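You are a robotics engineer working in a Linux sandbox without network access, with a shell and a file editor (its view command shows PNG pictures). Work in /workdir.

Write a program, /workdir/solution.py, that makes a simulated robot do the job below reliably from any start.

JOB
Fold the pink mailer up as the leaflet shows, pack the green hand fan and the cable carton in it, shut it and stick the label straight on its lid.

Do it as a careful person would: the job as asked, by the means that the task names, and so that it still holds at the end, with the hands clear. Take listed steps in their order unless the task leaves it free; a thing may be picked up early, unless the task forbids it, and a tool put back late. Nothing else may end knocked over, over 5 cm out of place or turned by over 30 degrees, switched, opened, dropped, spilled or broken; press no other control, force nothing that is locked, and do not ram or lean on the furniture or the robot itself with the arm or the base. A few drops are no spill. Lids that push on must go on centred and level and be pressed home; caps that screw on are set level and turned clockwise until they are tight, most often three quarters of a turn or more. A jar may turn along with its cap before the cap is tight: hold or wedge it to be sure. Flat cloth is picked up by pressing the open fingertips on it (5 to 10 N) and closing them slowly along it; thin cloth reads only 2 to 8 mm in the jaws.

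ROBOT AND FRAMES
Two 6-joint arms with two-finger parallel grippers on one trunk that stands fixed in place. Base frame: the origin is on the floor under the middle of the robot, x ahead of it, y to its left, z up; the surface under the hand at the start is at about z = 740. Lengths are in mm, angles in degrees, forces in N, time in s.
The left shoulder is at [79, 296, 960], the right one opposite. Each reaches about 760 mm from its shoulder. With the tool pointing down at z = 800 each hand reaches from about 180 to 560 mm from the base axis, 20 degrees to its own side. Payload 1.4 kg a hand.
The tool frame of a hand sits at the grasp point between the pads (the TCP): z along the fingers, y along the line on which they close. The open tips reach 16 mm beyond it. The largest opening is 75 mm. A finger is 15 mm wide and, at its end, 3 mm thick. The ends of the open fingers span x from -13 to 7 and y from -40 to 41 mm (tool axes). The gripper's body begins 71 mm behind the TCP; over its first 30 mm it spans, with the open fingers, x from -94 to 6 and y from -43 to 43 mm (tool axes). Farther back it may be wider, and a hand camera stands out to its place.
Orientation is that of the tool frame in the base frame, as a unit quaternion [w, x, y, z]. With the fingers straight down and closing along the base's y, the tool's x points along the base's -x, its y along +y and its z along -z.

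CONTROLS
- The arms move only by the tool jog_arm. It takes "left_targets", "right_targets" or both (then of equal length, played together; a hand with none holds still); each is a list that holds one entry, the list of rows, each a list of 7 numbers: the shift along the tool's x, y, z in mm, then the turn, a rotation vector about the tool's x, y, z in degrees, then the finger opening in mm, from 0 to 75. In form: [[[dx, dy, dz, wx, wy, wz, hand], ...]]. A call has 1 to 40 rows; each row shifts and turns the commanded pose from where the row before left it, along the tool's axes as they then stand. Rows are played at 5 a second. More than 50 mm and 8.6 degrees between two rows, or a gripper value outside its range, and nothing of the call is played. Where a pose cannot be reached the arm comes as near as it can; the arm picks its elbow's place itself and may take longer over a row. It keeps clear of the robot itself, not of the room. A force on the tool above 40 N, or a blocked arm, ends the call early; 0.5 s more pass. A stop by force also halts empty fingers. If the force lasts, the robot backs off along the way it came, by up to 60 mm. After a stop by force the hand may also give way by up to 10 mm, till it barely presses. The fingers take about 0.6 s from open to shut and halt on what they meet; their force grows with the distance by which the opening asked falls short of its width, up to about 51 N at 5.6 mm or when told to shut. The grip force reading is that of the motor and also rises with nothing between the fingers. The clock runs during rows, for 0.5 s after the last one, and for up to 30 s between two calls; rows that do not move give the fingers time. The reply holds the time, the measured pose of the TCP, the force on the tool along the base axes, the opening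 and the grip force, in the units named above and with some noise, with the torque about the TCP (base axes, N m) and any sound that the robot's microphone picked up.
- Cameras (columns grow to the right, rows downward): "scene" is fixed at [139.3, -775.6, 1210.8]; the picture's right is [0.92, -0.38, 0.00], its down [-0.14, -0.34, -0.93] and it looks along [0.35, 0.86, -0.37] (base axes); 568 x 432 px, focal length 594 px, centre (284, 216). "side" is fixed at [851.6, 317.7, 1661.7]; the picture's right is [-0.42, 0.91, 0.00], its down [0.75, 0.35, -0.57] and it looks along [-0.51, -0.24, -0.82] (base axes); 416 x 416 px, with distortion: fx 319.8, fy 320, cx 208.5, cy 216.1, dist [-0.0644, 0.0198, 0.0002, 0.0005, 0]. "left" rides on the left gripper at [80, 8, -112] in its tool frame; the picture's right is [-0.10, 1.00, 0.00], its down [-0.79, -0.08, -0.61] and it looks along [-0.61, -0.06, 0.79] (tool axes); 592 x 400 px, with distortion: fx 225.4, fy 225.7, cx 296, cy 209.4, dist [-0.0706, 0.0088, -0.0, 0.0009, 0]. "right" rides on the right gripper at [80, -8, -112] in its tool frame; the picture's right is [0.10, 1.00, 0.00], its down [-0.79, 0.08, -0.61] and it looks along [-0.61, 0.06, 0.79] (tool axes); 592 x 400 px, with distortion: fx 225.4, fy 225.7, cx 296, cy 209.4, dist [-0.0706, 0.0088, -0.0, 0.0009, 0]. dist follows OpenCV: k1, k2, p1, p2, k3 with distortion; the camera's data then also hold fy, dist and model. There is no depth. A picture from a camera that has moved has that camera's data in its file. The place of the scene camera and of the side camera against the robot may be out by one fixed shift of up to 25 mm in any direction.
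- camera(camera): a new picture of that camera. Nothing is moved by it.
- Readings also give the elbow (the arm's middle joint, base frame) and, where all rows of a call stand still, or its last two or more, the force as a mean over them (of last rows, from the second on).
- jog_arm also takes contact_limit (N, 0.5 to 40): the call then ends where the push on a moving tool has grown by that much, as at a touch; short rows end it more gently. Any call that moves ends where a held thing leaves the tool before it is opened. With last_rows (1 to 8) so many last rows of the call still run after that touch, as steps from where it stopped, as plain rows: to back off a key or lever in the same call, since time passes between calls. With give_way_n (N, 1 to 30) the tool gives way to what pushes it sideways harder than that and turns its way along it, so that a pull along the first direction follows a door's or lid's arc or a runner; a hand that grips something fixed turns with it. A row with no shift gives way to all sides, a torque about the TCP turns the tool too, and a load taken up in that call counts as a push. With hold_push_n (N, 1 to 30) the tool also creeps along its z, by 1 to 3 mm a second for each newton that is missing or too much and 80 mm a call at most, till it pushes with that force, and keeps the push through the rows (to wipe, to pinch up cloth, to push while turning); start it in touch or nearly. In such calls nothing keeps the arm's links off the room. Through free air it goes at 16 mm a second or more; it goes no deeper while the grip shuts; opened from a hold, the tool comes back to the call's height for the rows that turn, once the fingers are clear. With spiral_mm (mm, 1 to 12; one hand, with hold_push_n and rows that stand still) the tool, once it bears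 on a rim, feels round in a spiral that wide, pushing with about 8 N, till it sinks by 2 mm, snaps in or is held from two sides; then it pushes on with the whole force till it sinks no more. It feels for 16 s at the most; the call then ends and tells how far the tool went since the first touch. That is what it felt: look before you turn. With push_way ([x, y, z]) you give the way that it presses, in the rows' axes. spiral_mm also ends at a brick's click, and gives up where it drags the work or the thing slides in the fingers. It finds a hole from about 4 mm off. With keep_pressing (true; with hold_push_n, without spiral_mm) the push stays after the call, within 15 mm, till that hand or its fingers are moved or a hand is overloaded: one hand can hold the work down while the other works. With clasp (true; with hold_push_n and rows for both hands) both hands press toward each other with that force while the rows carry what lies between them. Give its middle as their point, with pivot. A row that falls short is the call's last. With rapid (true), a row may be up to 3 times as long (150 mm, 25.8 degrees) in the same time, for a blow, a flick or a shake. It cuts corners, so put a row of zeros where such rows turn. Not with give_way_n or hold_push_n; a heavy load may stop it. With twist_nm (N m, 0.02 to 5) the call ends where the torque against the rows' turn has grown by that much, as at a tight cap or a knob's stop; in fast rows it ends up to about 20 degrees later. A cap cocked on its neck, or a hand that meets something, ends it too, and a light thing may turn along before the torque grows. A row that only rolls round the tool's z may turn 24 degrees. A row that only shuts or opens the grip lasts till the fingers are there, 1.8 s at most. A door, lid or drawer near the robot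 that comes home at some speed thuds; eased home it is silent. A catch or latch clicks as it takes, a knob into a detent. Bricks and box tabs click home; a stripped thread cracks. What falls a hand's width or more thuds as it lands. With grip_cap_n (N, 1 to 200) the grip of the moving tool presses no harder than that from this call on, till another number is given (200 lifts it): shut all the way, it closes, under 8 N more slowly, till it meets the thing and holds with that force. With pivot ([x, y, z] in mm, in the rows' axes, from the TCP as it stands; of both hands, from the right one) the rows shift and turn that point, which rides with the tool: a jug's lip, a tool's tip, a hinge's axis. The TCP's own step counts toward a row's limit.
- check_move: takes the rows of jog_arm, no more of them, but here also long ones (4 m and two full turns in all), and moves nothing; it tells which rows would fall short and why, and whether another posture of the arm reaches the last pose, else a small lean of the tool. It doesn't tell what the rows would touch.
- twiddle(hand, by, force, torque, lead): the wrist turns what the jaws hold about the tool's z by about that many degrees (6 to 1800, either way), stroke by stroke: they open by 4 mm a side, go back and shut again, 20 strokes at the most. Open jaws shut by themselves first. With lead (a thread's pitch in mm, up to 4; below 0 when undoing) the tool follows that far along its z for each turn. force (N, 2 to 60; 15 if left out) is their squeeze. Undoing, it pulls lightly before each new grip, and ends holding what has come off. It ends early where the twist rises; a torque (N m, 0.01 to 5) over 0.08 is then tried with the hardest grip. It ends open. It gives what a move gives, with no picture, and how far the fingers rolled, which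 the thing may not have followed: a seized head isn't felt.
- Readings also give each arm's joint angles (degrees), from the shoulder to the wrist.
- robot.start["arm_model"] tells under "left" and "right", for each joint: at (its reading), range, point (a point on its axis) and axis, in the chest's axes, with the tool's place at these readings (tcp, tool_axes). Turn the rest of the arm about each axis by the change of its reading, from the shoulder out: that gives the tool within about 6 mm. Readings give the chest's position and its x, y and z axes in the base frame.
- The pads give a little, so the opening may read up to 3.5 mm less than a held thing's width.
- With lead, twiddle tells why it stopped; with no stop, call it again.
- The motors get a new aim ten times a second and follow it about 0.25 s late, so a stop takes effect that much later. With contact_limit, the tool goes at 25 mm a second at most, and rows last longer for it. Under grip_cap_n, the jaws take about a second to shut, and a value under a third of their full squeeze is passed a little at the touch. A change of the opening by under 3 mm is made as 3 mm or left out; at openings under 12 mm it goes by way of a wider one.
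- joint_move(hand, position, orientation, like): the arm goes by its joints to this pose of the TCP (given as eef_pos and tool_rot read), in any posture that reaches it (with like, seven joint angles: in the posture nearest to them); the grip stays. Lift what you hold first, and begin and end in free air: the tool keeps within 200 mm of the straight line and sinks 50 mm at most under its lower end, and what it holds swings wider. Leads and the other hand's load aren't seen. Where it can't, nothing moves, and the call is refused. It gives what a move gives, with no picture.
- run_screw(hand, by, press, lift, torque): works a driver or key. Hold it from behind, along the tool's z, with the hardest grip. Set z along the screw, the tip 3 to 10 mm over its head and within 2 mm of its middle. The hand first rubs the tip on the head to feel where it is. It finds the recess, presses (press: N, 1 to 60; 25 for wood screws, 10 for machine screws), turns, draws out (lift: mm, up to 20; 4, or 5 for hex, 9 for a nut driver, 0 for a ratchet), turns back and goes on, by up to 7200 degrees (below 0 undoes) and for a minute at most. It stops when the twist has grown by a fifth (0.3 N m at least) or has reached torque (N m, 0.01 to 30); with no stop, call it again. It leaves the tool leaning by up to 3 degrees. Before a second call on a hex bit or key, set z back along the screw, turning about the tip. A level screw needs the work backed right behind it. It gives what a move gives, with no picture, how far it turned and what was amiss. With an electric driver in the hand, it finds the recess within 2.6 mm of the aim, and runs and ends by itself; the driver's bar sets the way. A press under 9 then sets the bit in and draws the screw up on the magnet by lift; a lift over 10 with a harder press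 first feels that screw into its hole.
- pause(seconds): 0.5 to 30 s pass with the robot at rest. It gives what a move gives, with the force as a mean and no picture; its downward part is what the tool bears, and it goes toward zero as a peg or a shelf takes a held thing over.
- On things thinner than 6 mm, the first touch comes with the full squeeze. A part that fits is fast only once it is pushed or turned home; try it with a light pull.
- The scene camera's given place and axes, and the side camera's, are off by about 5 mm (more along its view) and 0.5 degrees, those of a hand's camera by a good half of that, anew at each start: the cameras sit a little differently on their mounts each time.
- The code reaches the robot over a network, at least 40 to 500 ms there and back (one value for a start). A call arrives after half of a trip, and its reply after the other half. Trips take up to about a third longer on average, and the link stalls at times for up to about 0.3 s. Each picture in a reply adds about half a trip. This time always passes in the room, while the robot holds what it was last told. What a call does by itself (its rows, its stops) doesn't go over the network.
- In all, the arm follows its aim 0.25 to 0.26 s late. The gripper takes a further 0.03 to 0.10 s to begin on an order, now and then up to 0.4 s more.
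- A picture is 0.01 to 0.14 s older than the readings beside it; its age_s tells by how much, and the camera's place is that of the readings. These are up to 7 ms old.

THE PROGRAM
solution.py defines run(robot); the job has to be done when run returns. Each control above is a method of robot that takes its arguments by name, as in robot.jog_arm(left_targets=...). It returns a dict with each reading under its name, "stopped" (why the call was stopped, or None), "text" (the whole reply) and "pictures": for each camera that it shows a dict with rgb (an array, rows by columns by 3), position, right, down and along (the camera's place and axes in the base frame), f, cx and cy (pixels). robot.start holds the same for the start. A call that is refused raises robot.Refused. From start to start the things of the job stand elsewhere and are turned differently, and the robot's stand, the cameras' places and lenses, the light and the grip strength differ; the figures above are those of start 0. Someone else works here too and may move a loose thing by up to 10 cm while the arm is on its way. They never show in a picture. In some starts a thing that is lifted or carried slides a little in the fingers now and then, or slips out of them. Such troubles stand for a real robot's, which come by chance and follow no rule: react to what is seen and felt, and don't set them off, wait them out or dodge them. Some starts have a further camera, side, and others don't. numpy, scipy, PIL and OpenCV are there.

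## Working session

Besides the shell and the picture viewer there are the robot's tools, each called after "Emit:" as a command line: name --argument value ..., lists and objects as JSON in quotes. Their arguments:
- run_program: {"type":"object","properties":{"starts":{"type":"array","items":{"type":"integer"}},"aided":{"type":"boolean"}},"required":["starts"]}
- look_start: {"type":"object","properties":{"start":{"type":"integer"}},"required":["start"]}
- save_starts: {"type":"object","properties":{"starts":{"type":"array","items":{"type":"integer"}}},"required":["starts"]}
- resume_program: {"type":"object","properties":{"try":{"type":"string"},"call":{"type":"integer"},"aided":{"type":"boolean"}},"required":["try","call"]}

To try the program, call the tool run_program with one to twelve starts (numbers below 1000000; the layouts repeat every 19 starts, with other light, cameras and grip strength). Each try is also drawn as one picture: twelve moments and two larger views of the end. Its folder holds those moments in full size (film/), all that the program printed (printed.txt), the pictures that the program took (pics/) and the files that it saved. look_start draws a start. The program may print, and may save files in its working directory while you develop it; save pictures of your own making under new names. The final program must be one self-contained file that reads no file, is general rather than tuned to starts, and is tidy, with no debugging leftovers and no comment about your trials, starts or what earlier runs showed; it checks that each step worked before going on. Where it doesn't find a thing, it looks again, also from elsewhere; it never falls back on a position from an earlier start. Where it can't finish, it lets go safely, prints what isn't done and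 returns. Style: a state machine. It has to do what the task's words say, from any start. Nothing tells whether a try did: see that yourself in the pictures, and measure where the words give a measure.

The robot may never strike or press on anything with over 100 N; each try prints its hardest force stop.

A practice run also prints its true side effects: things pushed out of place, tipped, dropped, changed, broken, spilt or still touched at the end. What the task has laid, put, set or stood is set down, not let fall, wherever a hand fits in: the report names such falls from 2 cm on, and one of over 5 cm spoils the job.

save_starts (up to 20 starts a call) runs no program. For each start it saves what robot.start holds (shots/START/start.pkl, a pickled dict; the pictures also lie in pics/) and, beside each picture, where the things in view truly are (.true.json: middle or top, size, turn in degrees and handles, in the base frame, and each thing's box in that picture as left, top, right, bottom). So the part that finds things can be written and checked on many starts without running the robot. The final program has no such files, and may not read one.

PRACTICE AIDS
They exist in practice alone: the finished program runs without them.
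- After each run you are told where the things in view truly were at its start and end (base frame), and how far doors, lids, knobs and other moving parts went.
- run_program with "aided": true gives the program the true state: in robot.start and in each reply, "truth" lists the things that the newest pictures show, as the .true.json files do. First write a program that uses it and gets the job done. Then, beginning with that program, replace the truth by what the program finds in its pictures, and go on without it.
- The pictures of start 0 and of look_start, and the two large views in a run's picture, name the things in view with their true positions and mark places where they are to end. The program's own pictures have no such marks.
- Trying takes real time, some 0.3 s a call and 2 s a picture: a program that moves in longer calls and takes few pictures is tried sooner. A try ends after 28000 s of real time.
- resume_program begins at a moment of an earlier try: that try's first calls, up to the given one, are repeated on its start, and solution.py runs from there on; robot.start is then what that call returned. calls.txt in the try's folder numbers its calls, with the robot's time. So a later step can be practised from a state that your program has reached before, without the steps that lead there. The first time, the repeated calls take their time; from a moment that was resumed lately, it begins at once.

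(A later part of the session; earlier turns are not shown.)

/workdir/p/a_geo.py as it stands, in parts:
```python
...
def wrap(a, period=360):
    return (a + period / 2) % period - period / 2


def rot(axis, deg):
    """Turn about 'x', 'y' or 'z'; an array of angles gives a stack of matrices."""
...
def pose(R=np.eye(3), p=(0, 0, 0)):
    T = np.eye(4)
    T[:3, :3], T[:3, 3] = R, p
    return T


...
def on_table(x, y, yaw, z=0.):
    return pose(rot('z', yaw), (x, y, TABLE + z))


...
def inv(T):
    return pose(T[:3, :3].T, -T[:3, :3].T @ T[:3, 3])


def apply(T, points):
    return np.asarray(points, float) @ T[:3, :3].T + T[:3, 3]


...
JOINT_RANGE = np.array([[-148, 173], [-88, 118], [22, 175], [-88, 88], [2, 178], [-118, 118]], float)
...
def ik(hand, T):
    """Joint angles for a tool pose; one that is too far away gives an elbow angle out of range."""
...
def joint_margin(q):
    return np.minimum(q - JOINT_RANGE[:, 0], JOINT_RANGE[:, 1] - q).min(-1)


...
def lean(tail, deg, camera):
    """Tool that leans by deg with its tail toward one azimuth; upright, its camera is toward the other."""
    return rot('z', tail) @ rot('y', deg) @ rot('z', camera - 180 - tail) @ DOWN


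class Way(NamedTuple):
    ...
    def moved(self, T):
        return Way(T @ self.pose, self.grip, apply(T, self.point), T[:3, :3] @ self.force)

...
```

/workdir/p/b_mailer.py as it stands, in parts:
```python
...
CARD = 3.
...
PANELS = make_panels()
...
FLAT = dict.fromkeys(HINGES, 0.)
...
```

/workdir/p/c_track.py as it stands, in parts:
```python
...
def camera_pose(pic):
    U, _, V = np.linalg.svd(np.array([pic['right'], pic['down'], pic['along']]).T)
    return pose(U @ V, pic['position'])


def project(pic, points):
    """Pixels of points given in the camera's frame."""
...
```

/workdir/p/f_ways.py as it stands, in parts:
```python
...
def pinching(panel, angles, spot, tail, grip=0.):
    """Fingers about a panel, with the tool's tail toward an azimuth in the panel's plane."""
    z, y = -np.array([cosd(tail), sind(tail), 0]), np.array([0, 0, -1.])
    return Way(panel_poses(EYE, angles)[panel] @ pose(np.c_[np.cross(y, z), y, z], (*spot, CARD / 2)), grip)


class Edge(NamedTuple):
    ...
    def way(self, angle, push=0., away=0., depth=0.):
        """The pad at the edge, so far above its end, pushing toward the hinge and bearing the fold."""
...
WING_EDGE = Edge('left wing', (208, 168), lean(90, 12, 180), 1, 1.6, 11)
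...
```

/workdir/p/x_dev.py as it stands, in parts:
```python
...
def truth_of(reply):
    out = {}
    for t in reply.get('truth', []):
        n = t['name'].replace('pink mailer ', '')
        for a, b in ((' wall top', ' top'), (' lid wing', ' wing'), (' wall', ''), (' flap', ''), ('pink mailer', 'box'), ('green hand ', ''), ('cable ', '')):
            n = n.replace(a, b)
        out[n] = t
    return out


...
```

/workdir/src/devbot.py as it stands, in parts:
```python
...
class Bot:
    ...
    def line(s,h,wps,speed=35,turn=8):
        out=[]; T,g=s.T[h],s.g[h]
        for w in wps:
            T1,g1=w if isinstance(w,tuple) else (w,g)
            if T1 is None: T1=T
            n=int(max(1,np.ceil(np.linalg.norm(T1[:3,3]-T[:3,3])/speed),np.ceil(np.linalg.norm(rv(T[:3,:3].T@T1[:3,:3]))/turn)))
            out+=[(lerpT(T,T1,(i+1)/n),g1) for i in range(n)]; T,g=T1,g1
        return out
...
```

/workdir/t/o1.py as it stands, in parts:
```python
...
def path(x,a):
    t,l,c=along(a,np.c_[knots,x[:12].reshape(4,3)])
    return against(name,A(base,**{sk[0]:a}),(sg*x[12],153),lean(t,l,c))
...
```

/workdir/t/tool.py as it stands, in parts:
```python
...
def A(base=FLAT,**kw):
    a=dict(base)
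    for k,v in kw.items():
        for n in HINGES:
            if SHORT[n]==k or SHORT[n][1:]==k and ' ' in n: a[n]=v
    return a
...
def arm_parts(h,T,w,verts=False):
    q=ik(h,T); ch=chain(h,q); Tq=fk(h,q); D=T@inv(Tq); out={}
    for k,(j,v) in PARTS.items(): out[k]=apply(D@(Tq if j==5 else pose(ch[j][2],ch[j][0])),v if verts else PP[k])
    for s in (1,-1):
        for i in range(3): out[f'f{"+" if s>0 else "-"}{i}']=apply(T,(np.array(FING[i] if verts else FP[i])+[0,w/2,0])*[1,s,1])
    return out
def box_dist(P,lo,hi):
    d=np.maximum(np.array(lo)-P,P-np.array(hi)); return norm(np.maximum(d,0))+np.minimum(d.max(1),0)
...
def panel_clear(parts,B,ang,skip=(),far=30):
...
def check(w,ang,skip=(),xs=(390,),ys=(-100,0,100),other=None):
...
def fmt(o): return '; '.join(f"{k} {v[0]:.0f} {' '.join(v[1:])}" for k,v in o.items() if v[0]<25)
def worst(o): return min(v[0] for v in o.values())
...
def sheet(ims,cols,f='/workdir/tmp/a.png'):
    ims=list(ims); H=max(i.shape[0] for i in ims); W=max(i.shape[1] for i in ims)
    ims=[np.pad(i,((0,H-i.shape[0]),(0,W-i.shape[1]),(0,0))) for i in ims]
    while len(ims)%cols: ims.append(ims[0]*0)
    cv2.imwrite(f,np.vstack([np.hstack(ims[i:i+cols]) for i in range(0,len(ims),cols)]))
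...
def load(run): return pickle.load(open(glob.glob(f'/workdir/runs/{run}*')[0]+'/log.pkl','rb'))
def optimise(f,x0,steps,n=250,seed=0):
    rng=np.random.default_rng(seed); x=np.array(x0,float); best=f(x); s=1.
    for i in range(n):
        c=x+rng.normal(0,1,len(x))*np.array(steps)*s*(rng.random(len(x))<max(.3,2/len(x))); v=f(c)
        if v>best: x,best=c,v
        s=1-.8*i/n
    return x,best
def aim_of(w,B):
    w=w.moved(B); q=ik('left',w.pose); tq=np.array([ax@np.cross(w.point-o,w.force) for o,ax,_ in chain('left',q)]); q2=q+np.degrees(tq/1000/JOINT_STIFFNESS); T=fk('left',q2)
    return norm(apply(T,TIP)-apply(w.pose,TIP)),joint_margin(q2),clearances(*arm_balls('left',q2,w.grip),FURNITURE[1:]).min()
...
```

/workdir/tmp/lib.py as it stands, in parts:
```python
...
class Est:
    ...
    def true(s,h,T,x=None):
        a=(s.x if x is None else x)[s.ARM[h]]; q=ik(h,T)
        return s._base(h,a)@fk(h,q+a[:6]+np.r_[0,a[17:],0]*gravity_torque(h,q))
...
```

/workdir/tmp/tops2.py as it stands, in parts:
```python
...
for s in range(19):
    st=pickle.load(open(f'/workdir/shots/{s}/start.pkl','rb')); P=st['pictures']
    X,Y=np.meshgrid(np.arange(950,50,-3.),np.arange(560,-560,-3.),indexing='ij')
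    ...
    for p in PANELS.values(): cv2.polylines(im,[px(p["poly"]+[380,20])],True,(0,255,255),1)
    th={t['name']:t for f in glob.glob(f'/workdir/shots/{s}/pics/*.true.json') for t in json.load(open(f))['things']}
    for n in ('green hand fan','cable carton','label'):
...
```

```bash
cd /workdir; cat t/tool.py t/lg.py t/dry.py t/crop.py; ls runs | tail -20; ls start0/pics; ls shots/0 shots/0/pics
```

```text
import glob,pickle,sys,os
for _f in sorted(glob.glob('/workdir/p/[a-w]_*.py')): exec(compile(open(_f).read(),_f,'exec'))
from scipy.spatial import cKDTree, ConvexHull
np.set_printoptions(suppress=True, precision=1, linewidth=200)
SHORT = {h: (h[0].upper() + {'front ear': 'fe', 'back ear': 'be'}.get(h.split(' ', 1)[1], h.split()[-1][:3]) if ' ' in h else h) for h in HINGES}
LONG = {v: k for k, v in SHORT.items()}
def A(base=FLAT,**kw):
    a=dict(base)
    for k,v in kw.items():
        for n in HINGES:
            if SHORT[n]==k or SHORT[n][1:]==k and ' ' in n: a[n]=v
    return a
def hullpts(V,step):
    V=np.array(V,float); h=ConvexHull(V); out=[]
    for s in h.simplices:
        a,b,c=V[s]; n=int(np.ceil(max(norm(b-a),norm(c-a),norm(c-b))/step))
        out+=[a+(b-a)*i/n+(c-a)*j/n for i in range(n+1) for j in range(n+1-i)]
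    out=np.array(out); _,k=np.unique(np.round(out/step*1.2),axis=0,return_index=True); return np.r_[V,out[k]]
def boxv(x,y,z): return [(a,b,c) for a in x for b in y for c in z]
def cyl(p,q,r,n=12):
    p,q=np.array(p,float),np.array(q,float); d=unit(q-p); u=unit(np.cross(d,[.3,.5,.81])); v=np.cross(d,u)
    return [e+r*(np.cos(a)*u+np.sin(a)*v) for e in (p,q) for a in np.arange(n)*2*np.pi/n]
FING=[boxv((-8,7),(0,3),(16,))+boxv((-33,7),(0,6.6),(-14,)), boxv((-33,7),(0,6.6),(-14,))+boxv((-68,7),(0,18),(-42,)), boxv((-68,7),(0,18),(-42,))+boxv((-95,7),(0,25),(-52,-60))]
PARTS={'rail':(5,boxv((-95,7),(-46,46),(-57,-82))),'barrel':(5,cyl((-44,0,-82),(-44,0,-195),29)),'boom':(5,boxv((-15,80),(-5,5),(-116,-126))),'cam':(5,[np.array(v)@rot('y',38)+[87,0,-121] for v in boxv((-12,12),(-20,20),(-12,12))]),
 'yawm':(3,cyl((-35,0,74.4),(-97,0,74.4),30)),'pitch':(3,cyl((0,-35,0),(0,35,0),32)+boxv((-60,-30),(-25,25),(60,))),'fore':(2,cyl((-60,0,40),(-60,0,215),36))}
PP={k:hullpts(v,9 if j==5 else 14) for k,(j,v) in PARTS.items()}; FP=[hullpts(v,s) for v,s in zip(FING,(4,6,8))]
def arm_parts(h,T,w,verts=False):
    q=ik(h,T); ch=chain(h,q); Tq=fk(h,q); D=T@inv(Tq); out={}
    for k,(j,v) in PARTS.items(): out[k]=apply(D@(Tq if j==5 else pose(ch[j][2],ch[j][0])),v if verts else PP[k])
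    for s in (1,-1):
        for i in range(3): out[f'f{"+" if s>0 else "-"}{i}']=apply(T,(np.array(FING[i] if verts else FP[i])+[0,w/2,0])*[1,s,1])
    return out
def box_dist(P,lo,hi):
    d=np.maximum(np.array(lo)-P,P-np.array(hi)); return norm(np.maximum(d,0))+np.minimum(d.max(1),0)
def pair_dist(A,B):
    kb=list(B); t=cKDTree(np.vstack([B[k] for k in kb])); ib=np.repeat(np.arange(len(kb)),[len(B[k]) for k in kb]); best=(99,'','')
    for k,P in A.items():
        d,i=t.query(P,distance_upper_bound=99); j=d.argmin()
        if d[j]<best[0]: best=(d[j],k,kb[ib[i[j]]])
    return best
def poly_dist(poly,p):
    a=poly[None]; e=np.roll(poly,-1,0)[None]-a; d=p[:,None]-a
    t=np.clip((d*e).sum(2)/(e*e).sum(2),0,1); return norm(d-t[...,None]*e).min(1)*~inside(poly,p)
def panel_clear(parts,B,ang,skip=(),far=30):
    "skip: panels that the fingers may touch"
    ks=[k for k in parts if k!='fore']; P=np.vstack([parts[k] for k in ks]); ib=np.repeat(np.arange(len(ks)),[len(parts[k]) for k in ks]); fin=np.array([k[:2] in('f+','f-') for k in ks])[ib]
    best=(far,'','')
    for n,T in panel_poses(B,ang).items():
        Q=(P-T[:3,3])@T[:3,:3]; po=PANELS[n].outline; m=(np.abs(Q[:,2]-1.5)<best[0]+2)&(Q[:,:2]>po.min(0)-best[0]).all(1)&(Q[:,:2]<po.max(0)+best[0]).all(1)
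        if SHORT.get(n,n) in skip: m&=~fin
        if m.any():
            d=np.hypot(poly_dist(po,Q[m,:2]),np.maximum(np.abs(Q[m,2]-1.5)-1.5,0)); i=d.argmin()
            if d[i]<best[0]: best=(d[i],ks[ib[m][i]],SHORT.get(n,n))
    return best
def check(w,ang,skip=(),xs=(390,),ys=(-100,0,100),other=None):
    "left-hand way in the box frame"
    out={}
    def put(k,v): out[k]=min(out.get(k,v),v)
    for x in xs:
      for i,y in enumerate(ys):
        B=on_table(x,y,0); T=B@w.pose; q=ik('left',T); m=np.minimum(q-JOINT_RANGE[:,0],JOINT_RANGE[:,1]-q); put('lim',(m.min(),f'q{m.argmin()} y{y}'))
        if m.min()<-5: continue
        P=arm_parts('left',T,w.grip)
        put('table',min((V[:,2].min()-740,k) for k,V in P.items() if k[-1]!='0'))
        put('plate',min((box_dist(V,(-200,-450,870),(150,450,920)).min(),k) for k,V in P.items()))
        if i in (0,len(ys)-1) and x==xs[0]: put('card',panel_clear(P,B,ang,skip))
        if other is not None and i==len(ys)//2: put('hand',pair_dist(P,arm_parts('right',B@other.mirrored().pose,other.grip)))
    return out
def fmt(o): return '; '.join(f"{k} {v[0]:.0f} {' '.join(v[1:])}" for k,v in o.items() if v[0]<25)
def worst(o): return min(v[0] for v in o.values())
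def faces_of(V):
    V=np.array(V,float); return [V[s] for s in ConvexHull(V).simplices]
def scene(B,ang,hands,extra=()):
    F=[(apply(T,np.c_[PANELS[n].outline,np.full(len(PANELS[n].outline),1.5)]),(170,160,245),True) for n,T in panel_poses(B,ang).items()]
    for h,(T,w) in hands.items():
        for k,V in arm_parts(h,T,w,True).items(): F+=[(f,(200,120,60) if h=='left' else (70,170,70),False) for f in faces_of(V)]
    for V in extra: F+=[(f,(110,110,110),False) for f in faces_of(V)]
    return F
def render(F,B,az,el,c=(0,0,70),size=(400,330),sc=.75):
    d=-np.array([cosd(el)*cosd(az),cosd(el)*sind(az),sind(el)]); r=unit(np.cross(d,[0,0,1])); R=np.c_[r,np.cross(d,r),d]
    W,Hh=size; im=np.full((Hh,W,3),235,np.uint8); Z=np.full((Hh,W),1e9)
    for P,col,edge in F:
        Q=(apply(inv(B),P)-c)@R*sc+[W/2,Hh/2,0]; n=unit(np.cross(Q-Q.mean(0),np.roll(Q,-1,0)-Q.mean(0)).sum(0))
        lo=np.maximum(Q[:,:2].min(0).astype(int)-1,0); hi=np.minimum(Q[:,:2].max(0).astype(int)+2,size)
        if (hi<=lo).any(): continue
        m=np.zeros((hi-lo)[::-1],np.uint8); pts=np.int32((Q[:,:2]-lo)*16); cv2.fillPoly(m,[pts],1,shift=4)
        if edge: cv2.polylines(m,[pts],True,2,1,shift=4)
        x,y=np.meshgrid(np.arange(lo[0],hi[0]),np.arange(lo[1],hi[1])); z=np.clip(Q[0,2]-(n[0]*(x-Q[0,0])+n[1]*(y-Q[0,1]))/(n[2] if abs(n[2])>1e-3 else 1e-3),Q[:,2].min(),Q[:,2].max())-(m==2)*.8
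        s=np.s_[lo[1]:hi[1],lo[0]:hi[0]]; k=(m>0)&(z<Z[s]); Z[s][k]=z[k]
        im[s][k]=np.array(col)*(.55+.45*abs(n@[.3,.5,.81])); im[s][k&(m==2)]=(40,20,90)
    return im
def sheet(ims,cols,f='/workdir/tmp/a.png'):
    ims=list(ims); H=max(i.shape[0] for i in ims); W=max(i.shape[1] for i in ims)
    ims=[np.pad(i,((0,H-i.shape[0]),(0,W-i.shape[1]),(0,0))) for i in ims]
    while len(ims)%cols: ims.append(ims[0]*0)
    cv2.imwrite(f,np.vstack([np.hstack(ims[i:i+cols]) for i in range(0,len(ims),cols)]))
def draw(states,views,B=None,cols=None,**kw):
    B=on_table(390,0,0) if B is None else B
    sheet([render(scene(B,ang,{h:(B@(w if h=='left' else w.mirrored()).pose,w.grip) for h,w in hands.items()}),B,*v,**kw) for v in views for ang,hands in states],cols or len(states))
def load(run): return pickle.load(open(glob.glob(f'/workdir/runs/{run}*')[0]+'/log.pkl','rb'))
def optimise(f,x0,steps,n=250,seed=0):
    rng=np.random.default_rng(seed); x=np.array(x0,float); best=f(x); s=1.
    for i in range(n):
        c=x+rng.normal(0,1,len(x))*np.array(steps)*s*(rng.random(len(x))<max(.3,2/len(x))); v=f(c)
        if v>best: x,best=c,v
        s=1-.8*i/n
    return x,best
def aim_of(w,B):
    w=w.moved(B); q=ik('left',w.pose); tq=np.array([ax@np.cross(w.point-o,w.force) for o,ax,_ in chain('left',q)]); q2=q+np.degrees(tq/1000/JOINT_STIFFNESS); T=fk('left',q2)
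    return norm(apply(T,TIP)-apply(w.pose,TIP)),joint_margin(q2),clearances(*arm_balls('left',q2,w.grip),FURNITURE[1:]).min()
def aim_way(w,B,hand='left'):
    w=(w if hand=='left' else w.mirrored()).moved(B); q=ik(hand,w.pose); tq=np.array([ax@np.cross(w.point-o,w.force) for o,ax,_ in chain(hand,q)])
    return fk(hand,q+np.degrees(tq/1000/JOINT_STIFFNESS))
def aim_gap(w,H,B):
    "left way w, right way H: distance of the left command to the right command and to the right true pose"
    L=arm_parts('left',aim_way(w,B),w.grip); drop=lambda P:{k:v for k,v in P.items() if k[:2] not in('f+','f-') and k not in('cam','boom')}
    return min(pair_dist(drop(L),drop(arm_parts('right',T,0))) for T in (aim_way(H,B,'right'),B@H.mirrored().pose))
from tool import *
def states(run):
    L=load(run); t=Tracker(pickle.load(open('/workdir/shots/2/start.pkl','rb'))); r=None
    for l in L:
        t.x=l['x']; r=l['arms'] or l['r']; l['T']={h:t.true_pose(h,read_pose(r,h)) for h in HANDS}; l['w']={h:r[h+'_width'] for h in HANDS}; l['B']=t.box(); l['rd']=r
    return {l['n']:l for l in L}
if __name__=='__main__':
    S=states(sys.argv[1]); ns=eval('[%s]'%sys.argv[2])
    if sys.argv[3]=='pic':
        ims=[]
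        for n in ns:
            if S[n]['call']=='camera':
                im=list(S[n]['r']['pictures'].values())[0]['rgb'][...,::-1].copy(); cv2.putText(im,str(n),(4,16),0,.6,(0,255,255),2); ims.append(cv2.resize(im,None,fx=float(sys.argv[5]),fy=float(sys.argv[5]),interpolation=cv2.INTER_AREA))
        sheet(ims,int(sys.argv[4]))
    elif sys.argv[3]=='txt':
        for n in ns:
            l=S[n]; print(n,l['call'],'%.1f'%l['rd']['time_s'],*[f"{h[0]}{apply(inv(l['B'])@l['T'][h],TIP).round()}" for h in HANDS],*[f"{SHORT[k]}={v:.0f}" for k,v in l['ang'].items() if abs(v)>2 and k in l['seen']],l['tbox'],l['x'][42:45])
    else:
        kw=eval('dict(%s)'%sys.argv[4]) if len(sys.argv)>4 else {}; ims=[]
        for v in eval(sys.argv[3]):
            for n in ns:
                l=S[n]; im=render(scene(l['B'],l['ang'],{h:(l['T'][h],l['w'][h]) for h in HANDS},[boxv((50,150),(-450,450),(870,920))]),l['B'],*v,**kw); cv2.putText(im,str(n),(4,14),0,.5,(0,0,0),1); ims.append(im)
        sheet(ims,len(ns))
import sys,pickle,os
sys.path.insert(0,'/workdir/t'); import tool as T, numpy as np, time
g={'__name__':'sol'}; exec(compile(open('/workdir/solution.py').read(),'solution.py','exec'),g); g['DRY']=True; worst={}
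class Fake:
    def __init__(s): s.start=pickle.load(open('/workdir/shots/%s/start.pkl'%os.environ.get('S','2'),'rb')); s.t=0
    def __getattr__(s,k):
        def call(**kw):
            j=s.job; r=dict(s.start,stopped=None,text='time: 0',truth=[]); s.t+=.5+.2*max([len(v[0]) for a,v in kw.items() if a.endswith('targets')],default=0); r['time_s']=s.t
            for h in T.HANDS:
                A=s.last.get(h,j.arms.aim[h]); r[h+'_eef_pos']=A[:3,3]; r[h+'_tool_rot']=np.roll(T.Rotation.from_matrix(A[:3,:3]).as_quat(),1); r[h+'_width']=j.arms.grip[h]
            return r
        return call
fake=Fake(); fake.last={}
init=g['Dev'].__init__
def init2(s,r):
    fake.job=s; r.tbox=r.tbox or [318,-10,741,-2,0]; init(s,r)
g['Dev'].__init__=init2
follow=g['Arms'].follow; play=g['Arms'].play; travel=g['Arms'].travel
def follow2(s,ways,*a,**k):
    f=sys._getframe(1)
    while f.f_code.co_name in('do','follow2'): f=f.f_back
    w=worst.setdefault(f.f_code.co_name,dict(lim=(99,),hand=(99,),plate=(99,),table=(99,)))
    for i in range(min(map(len,ways.values()))):
        for h in ways: s_.true[h]=(ways[h][i].pose,ways[h][i].grip)
        A={h:T.arm_parts(h,*s_.true.get(h,(s.where(h),s.grip[h]))) for h in T.HANDS}; w['hand']=min(w['hand'],T.pair_dist(A['left'],A['right']))
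        for h in ways:
            q=T.ik(h,s.aim_for(h,ways[h][i])); w['lim']=min(w['lim'],(T.joint_margin(q),h[0],str(q.round())))
            w['plate']=min(w['plate'],*[(T.box_dist(P,(-200,-450,870),(150,450,920)).min(),h[0],k) for k,P in A[h].items()])
            w['table']=min(w['table'],*[(P[:,2].min()-740,h[0],k) for k,P in A[h].items() if k[-1]!='0'])
    for h in ways: fake.last[h]=s.tracker.command(h,ways[h][-1].pose)
    follow(s,ways,*a,**k)
def travel2(s,h,w,*a,**k):
    fake.last.pop(h,0); s_.true.pop(h,0); t=time.time(); travel(s,h,w,*a,**k)
    if time.time()-t>3: print('slow plan %.0f s'%(time.time()-t),sys._getframe(2).f_code.co_name)
class s_: true={}
g['Arms'].follow=follow2; g['Arms'].travel=travel2
D=g['Dev']; D.look=lambda s,*a,**k:(s.tracker.x.__setitem__(s.tracker.index(sys._getframe(1).f_locals['hinge']),.55*(sys._getframe(1).f_locals['top']-9)) if 'back' in sys._getframe(1).f_locals and sys._getframe(1).f_code.co_name=='lift_edge' else None); D.show=lambda s,*a,**k:None; D.snapshot=lambda s,*a:None
def after(name,f):
    if not hasattr(D,name): return
    old=getattr(D,name)
    def new(s,*a,**k):
        out=old(s,*a,**k)
        for key,v in f(*a,**k).items():
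            if key=='box': s.tracker.x[42:45]=v[0,3],v[1,3],T.yaw_of(v)
            else: s.tracker.x[s.tracker.index(key)]=v
        return out
    setattr(D,name,new)
after('drag',lambda goal,*a,**k:{'box':goal}); after('lift_edge',lambda h,e,top:{e.hinge.replace('left',h):.55*(top-9)})
after('raise_back_wall',lambda:{'back':24}); after('crease_back_wall',lambda top:{'back':.55*(top-20)}); after('crease_front_wall',lambda:{'front':85})
after('fold_ear',lambda h,w:{f'{h} {w} ear':80}); after('roll_side',lambda h,*a:{f'{h} outer':90,f'{h} top':90,f'{h} inner':90})
try: g['run'](fake); print('dry done, t=%.0f'%fake.t)
finally:
    for t,w in worst.items():
        bad=[f"{k} {v[0]:.0f} {' '.join(v[1:])}" for k,v in w.items() if v[0]<dict(lim=4,hand=15,plate=12,table=4)[k]]
        if bad: print(repr(t),'; '.join(bad))
from tool import *
L={l['n']:l for l in load(sys.argv[1])}; ns=eval('[%s]'%sys.argv[2]); x0,y0,x1,y1=eval(sys.argv[3]); sc=float(sys.argv[5]); ims=[]
for n in ns:
    im=cv2.resize(list(L[n]['r']['pictures'].values())[0]['rgb'][y0:y1,x0:x1,::-1],None,fx=sc,fy=sc,interpolation=cv2.INTER_CUBIC); cv2.putText(im,str(n),(4,16),0,.6,(0,255,255),2); ims.append(im)
sheet(ims,int(sys.argv[4]))
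022_start2
023_start2
024_start2
025_start2
026_start2
027_start2
028_start2
029_start2
030_start2
031_start2
032_start2
033_start2
034_start2
035_start2
036_start2
037_start2
038_start2
039_start2
040_start2
041_start2
000_left.json
000_left.png
000_right.json
000_right.png
000_scene.json
000_scene.png
000_side.json
000_side.png
shots/0:
pics
start.pkl

shots/0/pics:
000_left.json
000_left.png
000_left.true.json
000_right.json
000_right.png
000_right.true.json
000_scene.json
000_scene.png
000_scene.true.json
000_side.json
000_side.png
000_side.true.json
```

View /workdir/start0/pics/000_side.png

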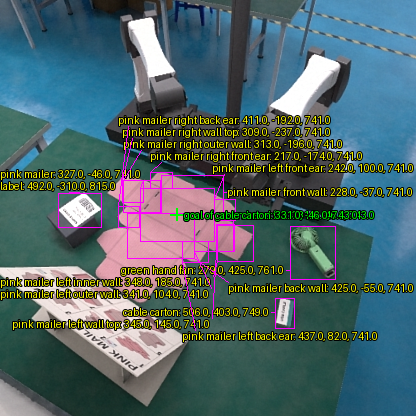

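View /workdir/start0/pics/000_scene.png

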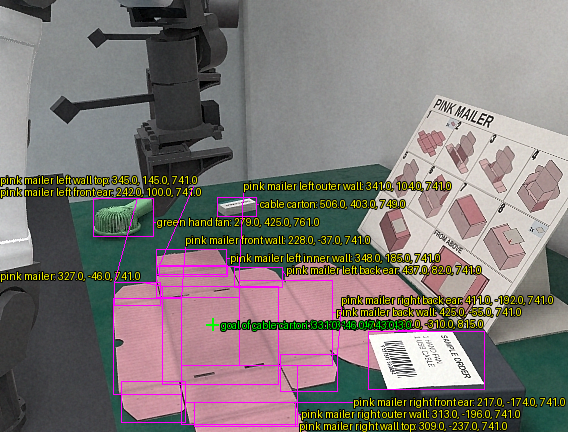

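```bash
cd /workdir
cat > tmp/edges.py <<'E'
import sys; sys.path.insert(0,'/workdir/t')
from tool import *
import json
ims=[]
for s in range(19):
    st=pickle.load(open(f'/workdir/shots/{s}/start.pkl','rb'))
    tr={}
    for f in glob.glob(f'/workdir/shots/{s}/pics/*.true.json'):
        d=json.load(open(f)); d=d if isinstance(d,list) else d.get('things',d)
        for t in d: tr[t['name']]=t
    b=tr['pink mailer']
    X,Y=np.meshgrid(np.arange(800,0,-4.),np.arange(600,-600,-4.),indexing='ij')
    cam='side' if 'side' in st['pictures'] else 'scene'
    pic=st['pictures'][cam]; C=camera_pose(pic)
    P=apply(inv(C),np.stack([X,Y,X*0+740],-1)); px=project(pic,P).astype(np.float32)
    im=cv2.remap(pic['rgb'],px[...,0],px[...,1],cv2.INTER_LINEAR)[...,::-1].copy()
    for x in (150,200,250,300): cv2.line(im,(0,(800-x)//4),(12,(800-x)//4),(0,255,255),1); cv2.line(im,(140,(800-x)//4),(160,(800-x)//4),(0,255,255),1)
    cv2.putText(im,f"{s} {cam} {b['centre'][0]:.0f},{b['centre'][1]:.0f},{wrap(b['yaw']+90):.0f}",(4,12),0,.4,(0,255,255),1); ims.append(im)
sheet(ims,5)
E
python3 tmp/edges.py
```

```text
(no output)
```

View /workdir/tmp/a.png

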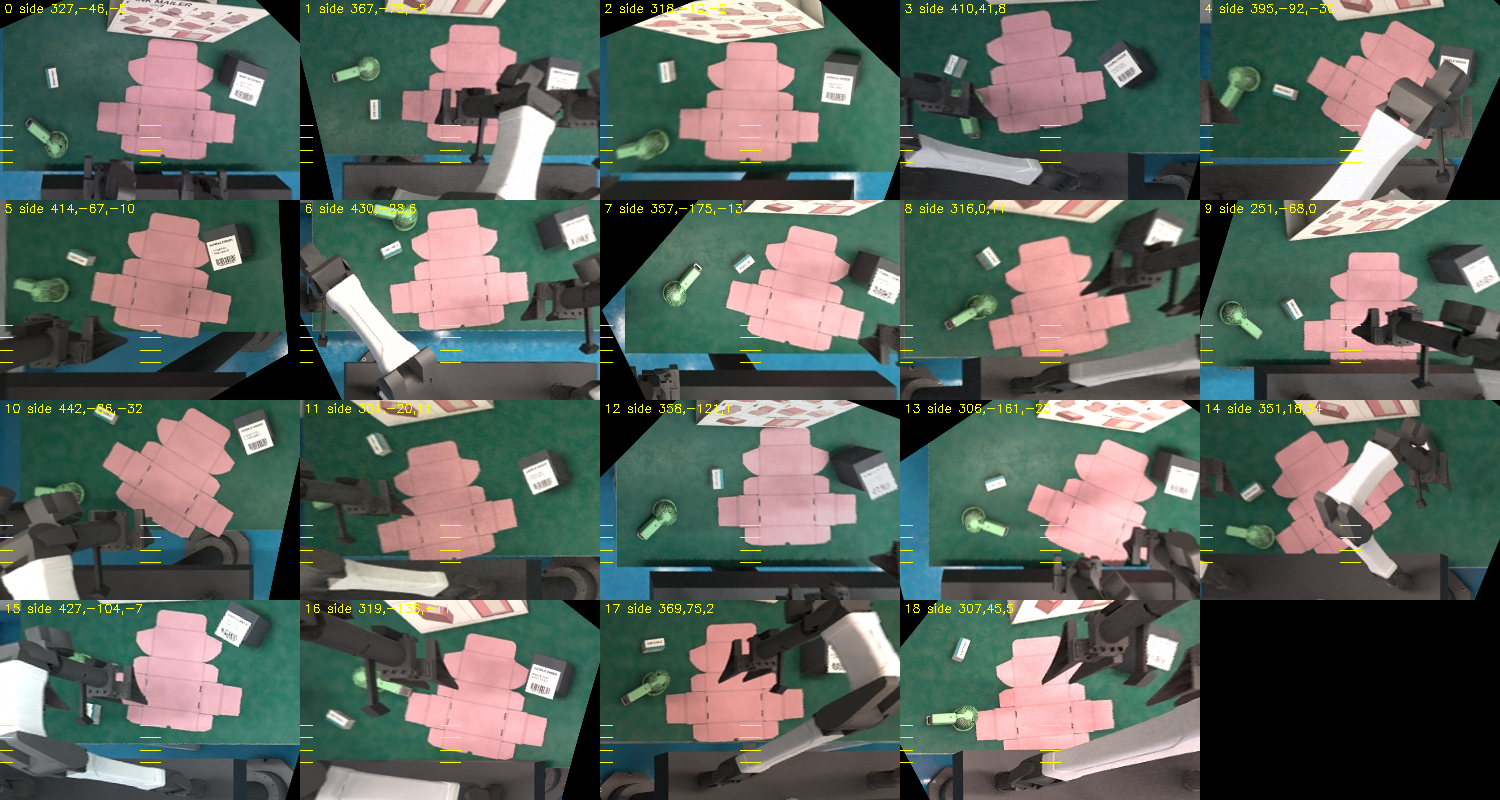

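```bash
cd /workdir; cat > tmp/r1.py <<'E'
import sys; sys.path.insert(0,'/workdir/t')
from tool import *
def tipped(a):
    p=PANELS['front']; R=rot('y',-a); return pose(R,p.hinge-R@p.hinge)
def m(w,x,y):
    q=ik('left',on_table(x,y,0)@w.pose); mm=np.minimum(q-JOINT_RANGE[:,0],JOINT_RANGE[:,1]-q); return mm.min(),mm.argmin()
print('wing edge')
for t in (0,8,15,22):
    E=WING_EDGE._replace(tool=rot('y',-t)@WING_EDGE.tool)
    print(t,[(x,[round(min(aim_of(E.way(a,11),on_table(x,y,0))[1] for a in (0,30,55))) for y in (0,50,100)]) for x in (318,340,370,395)])
print('pinch')
for tail in (70,80,94,105,115,125):
    P=lambda b:pinching('left wing',{**FLAT,'back':b,'left wing':45},(203,142),tail)
    c=check(P(0),A(Lwin=45),('Lwin',),xs=(318,),ys=(0,))
    print(tail,fmt(c))
    print('   flat ',[(x,[round(m(P(0),x,y)[0]) for y in (0,50,100)]) for x in (318,340,370,395)])
    print('   front',[(x,[next((a-5 for a in range(5,130,5) if m(P(0).moved(tipped(a)),x,y)[0]<3),130) for y in (0,50,100)]) for x in (318,340,370,395)])
    print('   back ',[(x,[next((a-5 for a in range(5,180,5) if m(P(a),x,y)[0]<3),180) for y in (0,50,100)]) for x in (318,340,370,395)])
E
python3 tmp/r1.py; python3 -c "
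import pickle
print(sorted(pickle.load(open('/workdir/runs/041_start2/snaps.pkl','rb'))))"; grep == runs/041_start2/printed.txt
```

```text
wing edge
0 [(318, [3, 17, 20]), (340, [-82, -44, -25]), (370, [-210, -172, -153]), (395, [-305, -269, -253])]
8 [(318, [36, 38, 37]), (340, [20, 29, 31]), (370, [-61, -23, 0]), (395, [-159, -120, -100])]
15 [(318, [50, 50, 49]), (340, [41, 45, 45]), (370, [22, 30, 34]), (395, [-35, 5, 13])]
22 [(318, [61, 62, 60]), (340, [56, 58, 57]), (370, [43, 48, 51]), (395, [28, 35, 39])]
pinch
70 lim -231 q2 y0
   flat  [(318, [-231, -240, -266]), (340, [-327, -336, -362]), (370, [-465, -474, -500]), (395, [-585, -594, -619])]
   front [(318, [0, 0, 0]), (340, [0, 0, 0]), (370, [0, 0, 0]), (395, [0, 0, 0])]
   back  [(318, [0, 0, 0]), (340, [0, 0, 0]), (370, [0, 0, 0]), (395, [0, 0, 0])]
80 lim -49 q2 y0
   flat  [(318, [-49, -63, -93]), (340, [-139, -152, -183]), (370, [-267, -280, -311]), (395, [-379, -392, -423])]
   front [(318, [95, 90, 0]), (340, [0, 0, 0]), (370, [0, 0, 0]), (395, [0, 0, 0])]
   back  [(318, [85, 85, 0]), (340, [0, 0, 0]), (370, [0, 0, 0]), (395, [0, 0, 0])]
94 card 23 f+0 lid
   flat  [(318, [44, 43, 35]), (340, [33, 30, 23]), (370, [3, -15, -51]), (395, [-98, -115, -150])]
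   front [(318, [80, 80, 80]), (340, [80, 80, 80]), (370, [85, 80, 85]), (395, [0, 0, 0])]
   back  [(318, [70, 70, 75]), (340, [75, 75, 75]), (370, [75, 75, 75]), (395, [0, 0, 0])]
105 card 22 f+0 lid
   flat  [(318, [47, 45, 43]), (340, [47, 45, 43]), (370, [44, 42, 38]), (395, [30, 27, 21])]
   front [(318, [70, 65, 70]), (340, [70, 70, 70]), (370, [75, 75, 75]), (395, [80, 75, 75])]
   back  [(318, [60, 60, 60]), (340, [60, 60, 60]), (370, [60, 60, 65]), (395, [65, 65, 65])]
115 card 22 f+0 lid
   flat  [(318, [52, 48, 45]), (340, [52, 48, 45]), (370, [52, 48, 45]), (395, [51, 48, 45])]
   front [(318, [60, 60, 60]), (340, [65, 65, 60]), (370, [65, 65, 60]), (395, [65, 65, 65])]
   back  [(318, [45, 45, 45]), (340, [50, 50, 50]), (370, [50, 50, 50]), (395, [55, 50, 55])]
125 card 22 f+0 lid
   flat  [(318, [58, 53, 48]), (340, [58, 53, 49]), (370, [58, 53, 49]), (395, [57, 53, 49])]
   front [(318, [45, 45, 45]), (340, [45, 45, 45]), (370, [50, 50, 50]), (395, [50, 50, 50])]
   back  [(318, [35, 35, 35]), (340, [35, 35, 35]), (370, [40, 40, 40]), (395, [40, 40, 40])]
[60, 62, 76, 78, 82, 83, 85, 89, 90, 92, 96, 97, 99, 103, 104, 106]
== half @62 t=124 back=18 Lwin=22 box[319, 9, 741, 2, 0]
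== B @76 t=144 back=18? Lwin=22? box[375, 17, 761, 0, 18]
== end @106 t=214 back=3 lid=-4 Lwin=22? box[372, 16, 741, -1, 0]
```

```bash
cd /workdir; grep -E "pinch|raised|off" runs/038_start2/printed.txt | head; cat > tmp/r1.py <<'E'
import sys; sys.path.insert(0,'/workdir/t')
from tool import *
for W in (45,60):
  print('wing',W)
  for b in (0,20,40,60,80,100,115):
    row=[]
    for tail in (110,100,90,80,70,60,50,40,30):
        w=pinching('left wing',{**FLAT,'back':b,'left wing':W},(203,142),tail)
        row.append(f"{tail}:"+'/'.join(f"{worst(check(w,A(Lwin=W,back=b,front=30),('Lwin',),xs=(x,),ys=(0,100))):.0f}" for x in (330,395)))
    print(b,*row)
E
python3 tmp/r1.py
```

```text
#38 off l[202 159  50] e[-4  0 -5] F[-1  0  0] w50  box[328, 9, 742, 0, 0]
#44 off l[205 158  52] e[-2 -1 -3] F[ 0  0 -1] w50 Lwin=22 box[328, 9, 742, -1, 0]
#51 pinch l[201 117  21] e[-3 -2  2] F[-1  0  0] w2 Lwin=43 box[328, 9, 744, -1, 1]
#52 raised l[ 91 121 133] e[-3  2 -8] F[2 0 0] w2 back=56 lid=12 Lwin=41 box[314, 10, 744, 3, 1]
#54 off l[168 150 120] e[-1  1 -2] F[5 1 0] w40 back=56? Lwin=22 box[319, 9, 741, 2, 0]
== raised @54 t=108 back=56? Lwin=22 box[319, 9, 741, 2, 0]
#59 off l[203 193 105] e[-1  1  0] F[-2 -2  1] w0 back=18 Lwin=22 box[319, 9, 741, 2, 0]
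#78 off l[-127   39   55] e[ 0  3 -2] F[-1  0  0] w50 back=3 lid=-4 Lwin=22? box[372, 17, 741, -1, 0]
#84 off l[-128   37   56] e[ 0  2 -1] F[ 0  0 -1] w50 back=3 lid=-3 Lwin=22? box[375, 17, 741, -2, 0]
#90 off l[-126   39   56] e[ 0  2 -1] F[-1  0 -1] w50 back=3 lid=-3 Lwin=22? box[376, 17, 741, -3, 0]
wing 45
0 110:22/22 100:22/-37 90:15/-228 80:-142/-423 70:-318/-619 60:-486/-805 50:-652/-987 40:-812/-1157 30:-949/-1302
20 110:22/22 100:22/22 90:23/23 80:22/-71 70:4/-246 60:-139/-420 50:-289/-589 40:-452/-767 30:-600/-927
40 110:22/22 100:22/22 90:23/23 80:22/22 70:21/21 60:21/-13 50:8/-160 40:-58/-324 30:-204/-484
60 110:-7/5 100:19/22 90:23/23 80:22/22 70:21/21 60:21/21 50:21/21 40:5/5 30:0/-30
80 110:-63/-43 100:-32/-16 90:3/12 80:16/22 70:21/21 60:21/21 50:21/21 40:5/5 30:0/0
100 110:-106/-84 100:-95/-70 90:-73/-46 80:-33/-13 70:-1/13 60:5/19 50:13/21 40:5/5 30:0/0
115 110:-124/-104 100:-121/-98 90:-113/-86 80:-100/-67 70:-84/-39 60:-39/-6 50:-9/4 40:-2/5 30:0/0
wing 60
0 110:21/21 100:22/-24 90:21/-202 80:-111/-390 70:-284/-583 60:-464/-781 50:-637/-969 40:-797/-1140 30:-937/-1289
20 110:21/21 100:22/22 90:23/23 80:22/-14 70:17/-189 60:-96/-370 50:-261/-554 40:-425/-734 30:-579/-901
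40 110:21/21 100:22/22 90:23/23 80:22/22 70:21/21 60:21/18 50:18/-119 40:-27/-284 30:-178/-452
60 110:-0/10 100:18/22 90:23/23 80:22/22 70:21/21 60:21/21 50:21/21 40:3/3 30:0/0
80 110:-66/-42 100:-37/-17 90:2/11 80:9/22 70:17/21 60:21/21 50:21/21 40:3/3 30:0/0
100 110:-108/-85 100:-103/-75 90:-94/-57 80:-70/-29 70:-9/5 60:-2/11 50:7/19 40:3/3 30:0/0
115 110:-119/-102 100:-118/-98 90:-116/-92 80:-161/-82 70:-160/-65 60:-116/-33 50:-16/-1 40:-6/3 30:0/0
```

```bash
cd /workdir; cat > tmp/r1.py <<'E'
import sys; sys.path.insert(0,'/workdir/t')
from tool import *
def tipped(a):
    p=PANELS['front']; R=rot('y',-a); return pose(R,p.hinge-R@p.hinge)
def score(v,show=False):
    H=way((v[0],v[1],CARD),lean(v[2],v[3],v[4]),force=(0,0,-20)); out=[]
    for x,y in ((318,0),(318,100),(395,0),(395,100)):
        B=on_table(x,-y,0); a=aim_of(H,B); P=arm_parts('left',B@H.pose,0)
        out.append((a[1],a[2]-10,min(box_dist(V,(-200,-450,870),(150,450,920)).min() for V in P.values()),panel_clear(P,B@tipped(80),A(front=80,back=5,lid=3),('front',))[0]+5,a[0]))
    if show: print(np.round(out))
    return np.min(np.array(out)[:,:4])-.1*abs(v[0]+88)-.05*abs(v[1]-50)-.1*v[3]
for x0 in ([-90,50,150,10,90],[-90,50,120,20,130]):
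    x,b=optimise(score,x0,[2,5,15,4,12],120); print(x,b); score(x,True)
P=lambda b,tail:pinching('left wing',{**FLAT,'left wing':45},(203,152),tail).moved(tipped(b))
for b in (0,20,40,60,70,80):
    print(b,*[f"{tail}:"+'/'.join(f"{min(joint_margin(ik('left',on_table(x,y,0)@P(b,tail).pose)) for y in (0,100)):.0f}" for x in (318,395)) for tail in (110,100,90,80,70)])
E
python3 tmp/r1.py
```

```text
[-88.   49.9 182.8 -24.2  97.5] 7.41593532868737
[[ 48. 102.  79.   5.  51.]
 [ 35. 105.  79.   5.  62.]
 [ 36. 172. 150.   5.  59.]
 [ 13. 118. 149.   5.  72.]]
[-88.   50.6 117.2  23.1 137.3] 2.655346171388479
[[30.  5. 14.  5. 75.]
 [51. 15. 14.  5. 92.]
 [44. 24. 56.  5. 80.]
 [63. 36. 56.  5. 98.]]
0 110:43/36 100:43/-44 90:21/-234 80:-99/-428 70:-270/-624
20 110:40/41 100:40/40 90:41/30 80:27/-70 70:4/-240
40 110:31/38 100:36/37 90:38/38 80:41/41 70:31/20
60 110:9/24 100:18/32 90:29/34 80:36/38 70:42/43
70 110:-2/9 100:8/19 90:18/29 80:28/35 70:39/41
80 110:-78/-26 100:-4/6 90:9/15 80:18/25 70:28/36
```

```bash
cd /workdir; cat > tmp/r1.py <<'E'
import sys; sys.path.insert(0,'/workdir/t')
from tool import *
def tipped(a):
    p=PANELS['front']; R=rot('y',-a); return pose(R,p.hinge-R@p.hinge)
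def show(v):
    H=way((v[0],v[1],CARD),lean(v[2],v[3],v[4]),force=(0,0,-v[5])); out=[]
    for x,y in ((320,0),(320,100),(395,100)):
        B=on_table(x,-y,0); a=aim_of(H,B); P=arm_parts('left',B@H.pose,0)
        out.append(f"off{a[0]:.0f} lim{a[1]:.0f} aimplate{a[2]:.0f} plate{min(box_dist(V,(-200,-450,870),(150,450,920)).min() for V in P.values()):.0f}")
    print(v,out,[f"{k}:{panel_clear(P,B@tipped(k),A(front=k,back=5,lid=3),('front',))[0]:.0f}" for k in (60,70,80)])
for v in [(-92,50,180,0,90,15),(-92,50,180,6,90,15),(-92,50,180,12,90,15),(-92,50,120,15,90,15),(-92,50,110,25,90,15),(-92,70,110,25,70,15),(-92,50,180,6,60,15),(-92,50,180,6,110,15),(-100,50,180,6,90,15)]: show(v)
E
python3 tmp/r1.py
```

```text
(-92, 50, 180, 0, 90, 15) ['off23 lim57 aimplate43 plate43', 'off36 lim48 aimplate42 plate43', 'off44 lim41 aimplate109 plate111'] ['60:22', '70:9', '80:0']
(-92, 50, 180, 6, 90, 15) ['off27 lim53 aimplate25 plate30', 'off39 lim51 aimplate25 plate30', 'off47 lim46 aimplate88 plate103'] ['60:26', '70:18', '80:1']
(-92, 50, 180, 12, 90, 15) ['off31 lim50 aimplate4 plate11', 'off42 lim54 aimplate5 plate11', 'off51 lim51 aimplate68 plate84'] ['60:26', '70:26', '80:13']
(-92, 50, 120, 15, 90, 15) ['off44 lim38 aimplate15 plate25', 'off54 lim62 aimplate16 plate25', 'off62 lim62 aimplate77 plate95'] ['60:26', '70:19', '80:6']
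(-92, 50, 110, 25, 90, 15) ['off63 lim27 aimplate8 plate17', 'off74 lim49 aimplate9 plate17', 'off80 lim60 aimplate65 plate84'] ['60:26', '70:19', '80:6']
(-92, 70, 110, 25, 70, 15) ['off66 lim21 aimplate-8 plate7', 'off75 lim42 aimplate-5 plate7', 'off82 lim52 aimplate51 plate65'] ['60:24', '70:22', '80:8']
(-92, 50, 180, 6, 60, 15) ['off32 lim49 aimplate3 plate9', 'off43 lim53 aimplate3 plate9', 'off52 lim48 aimplate67 plate68'] ['60:23', '70:21', '80:0']
(-92, 50, 180, 6, 110, 15) ['off24 lim54 aimplate5 plate9', 'off37 lim51 aimplate12 plate9', 'off45 lim45 aimplate79 plate84'] ['60:7', '70:0', '80:0']
(-100, 50, 180, 6, 90, 15) ['off26 lim52 aimplate17 plate22', 'off38 lim52 aimplate17 plate22', 'off46 lim47 aimplate81 plate95'] ['60:30', '70:26', '80:10']
```

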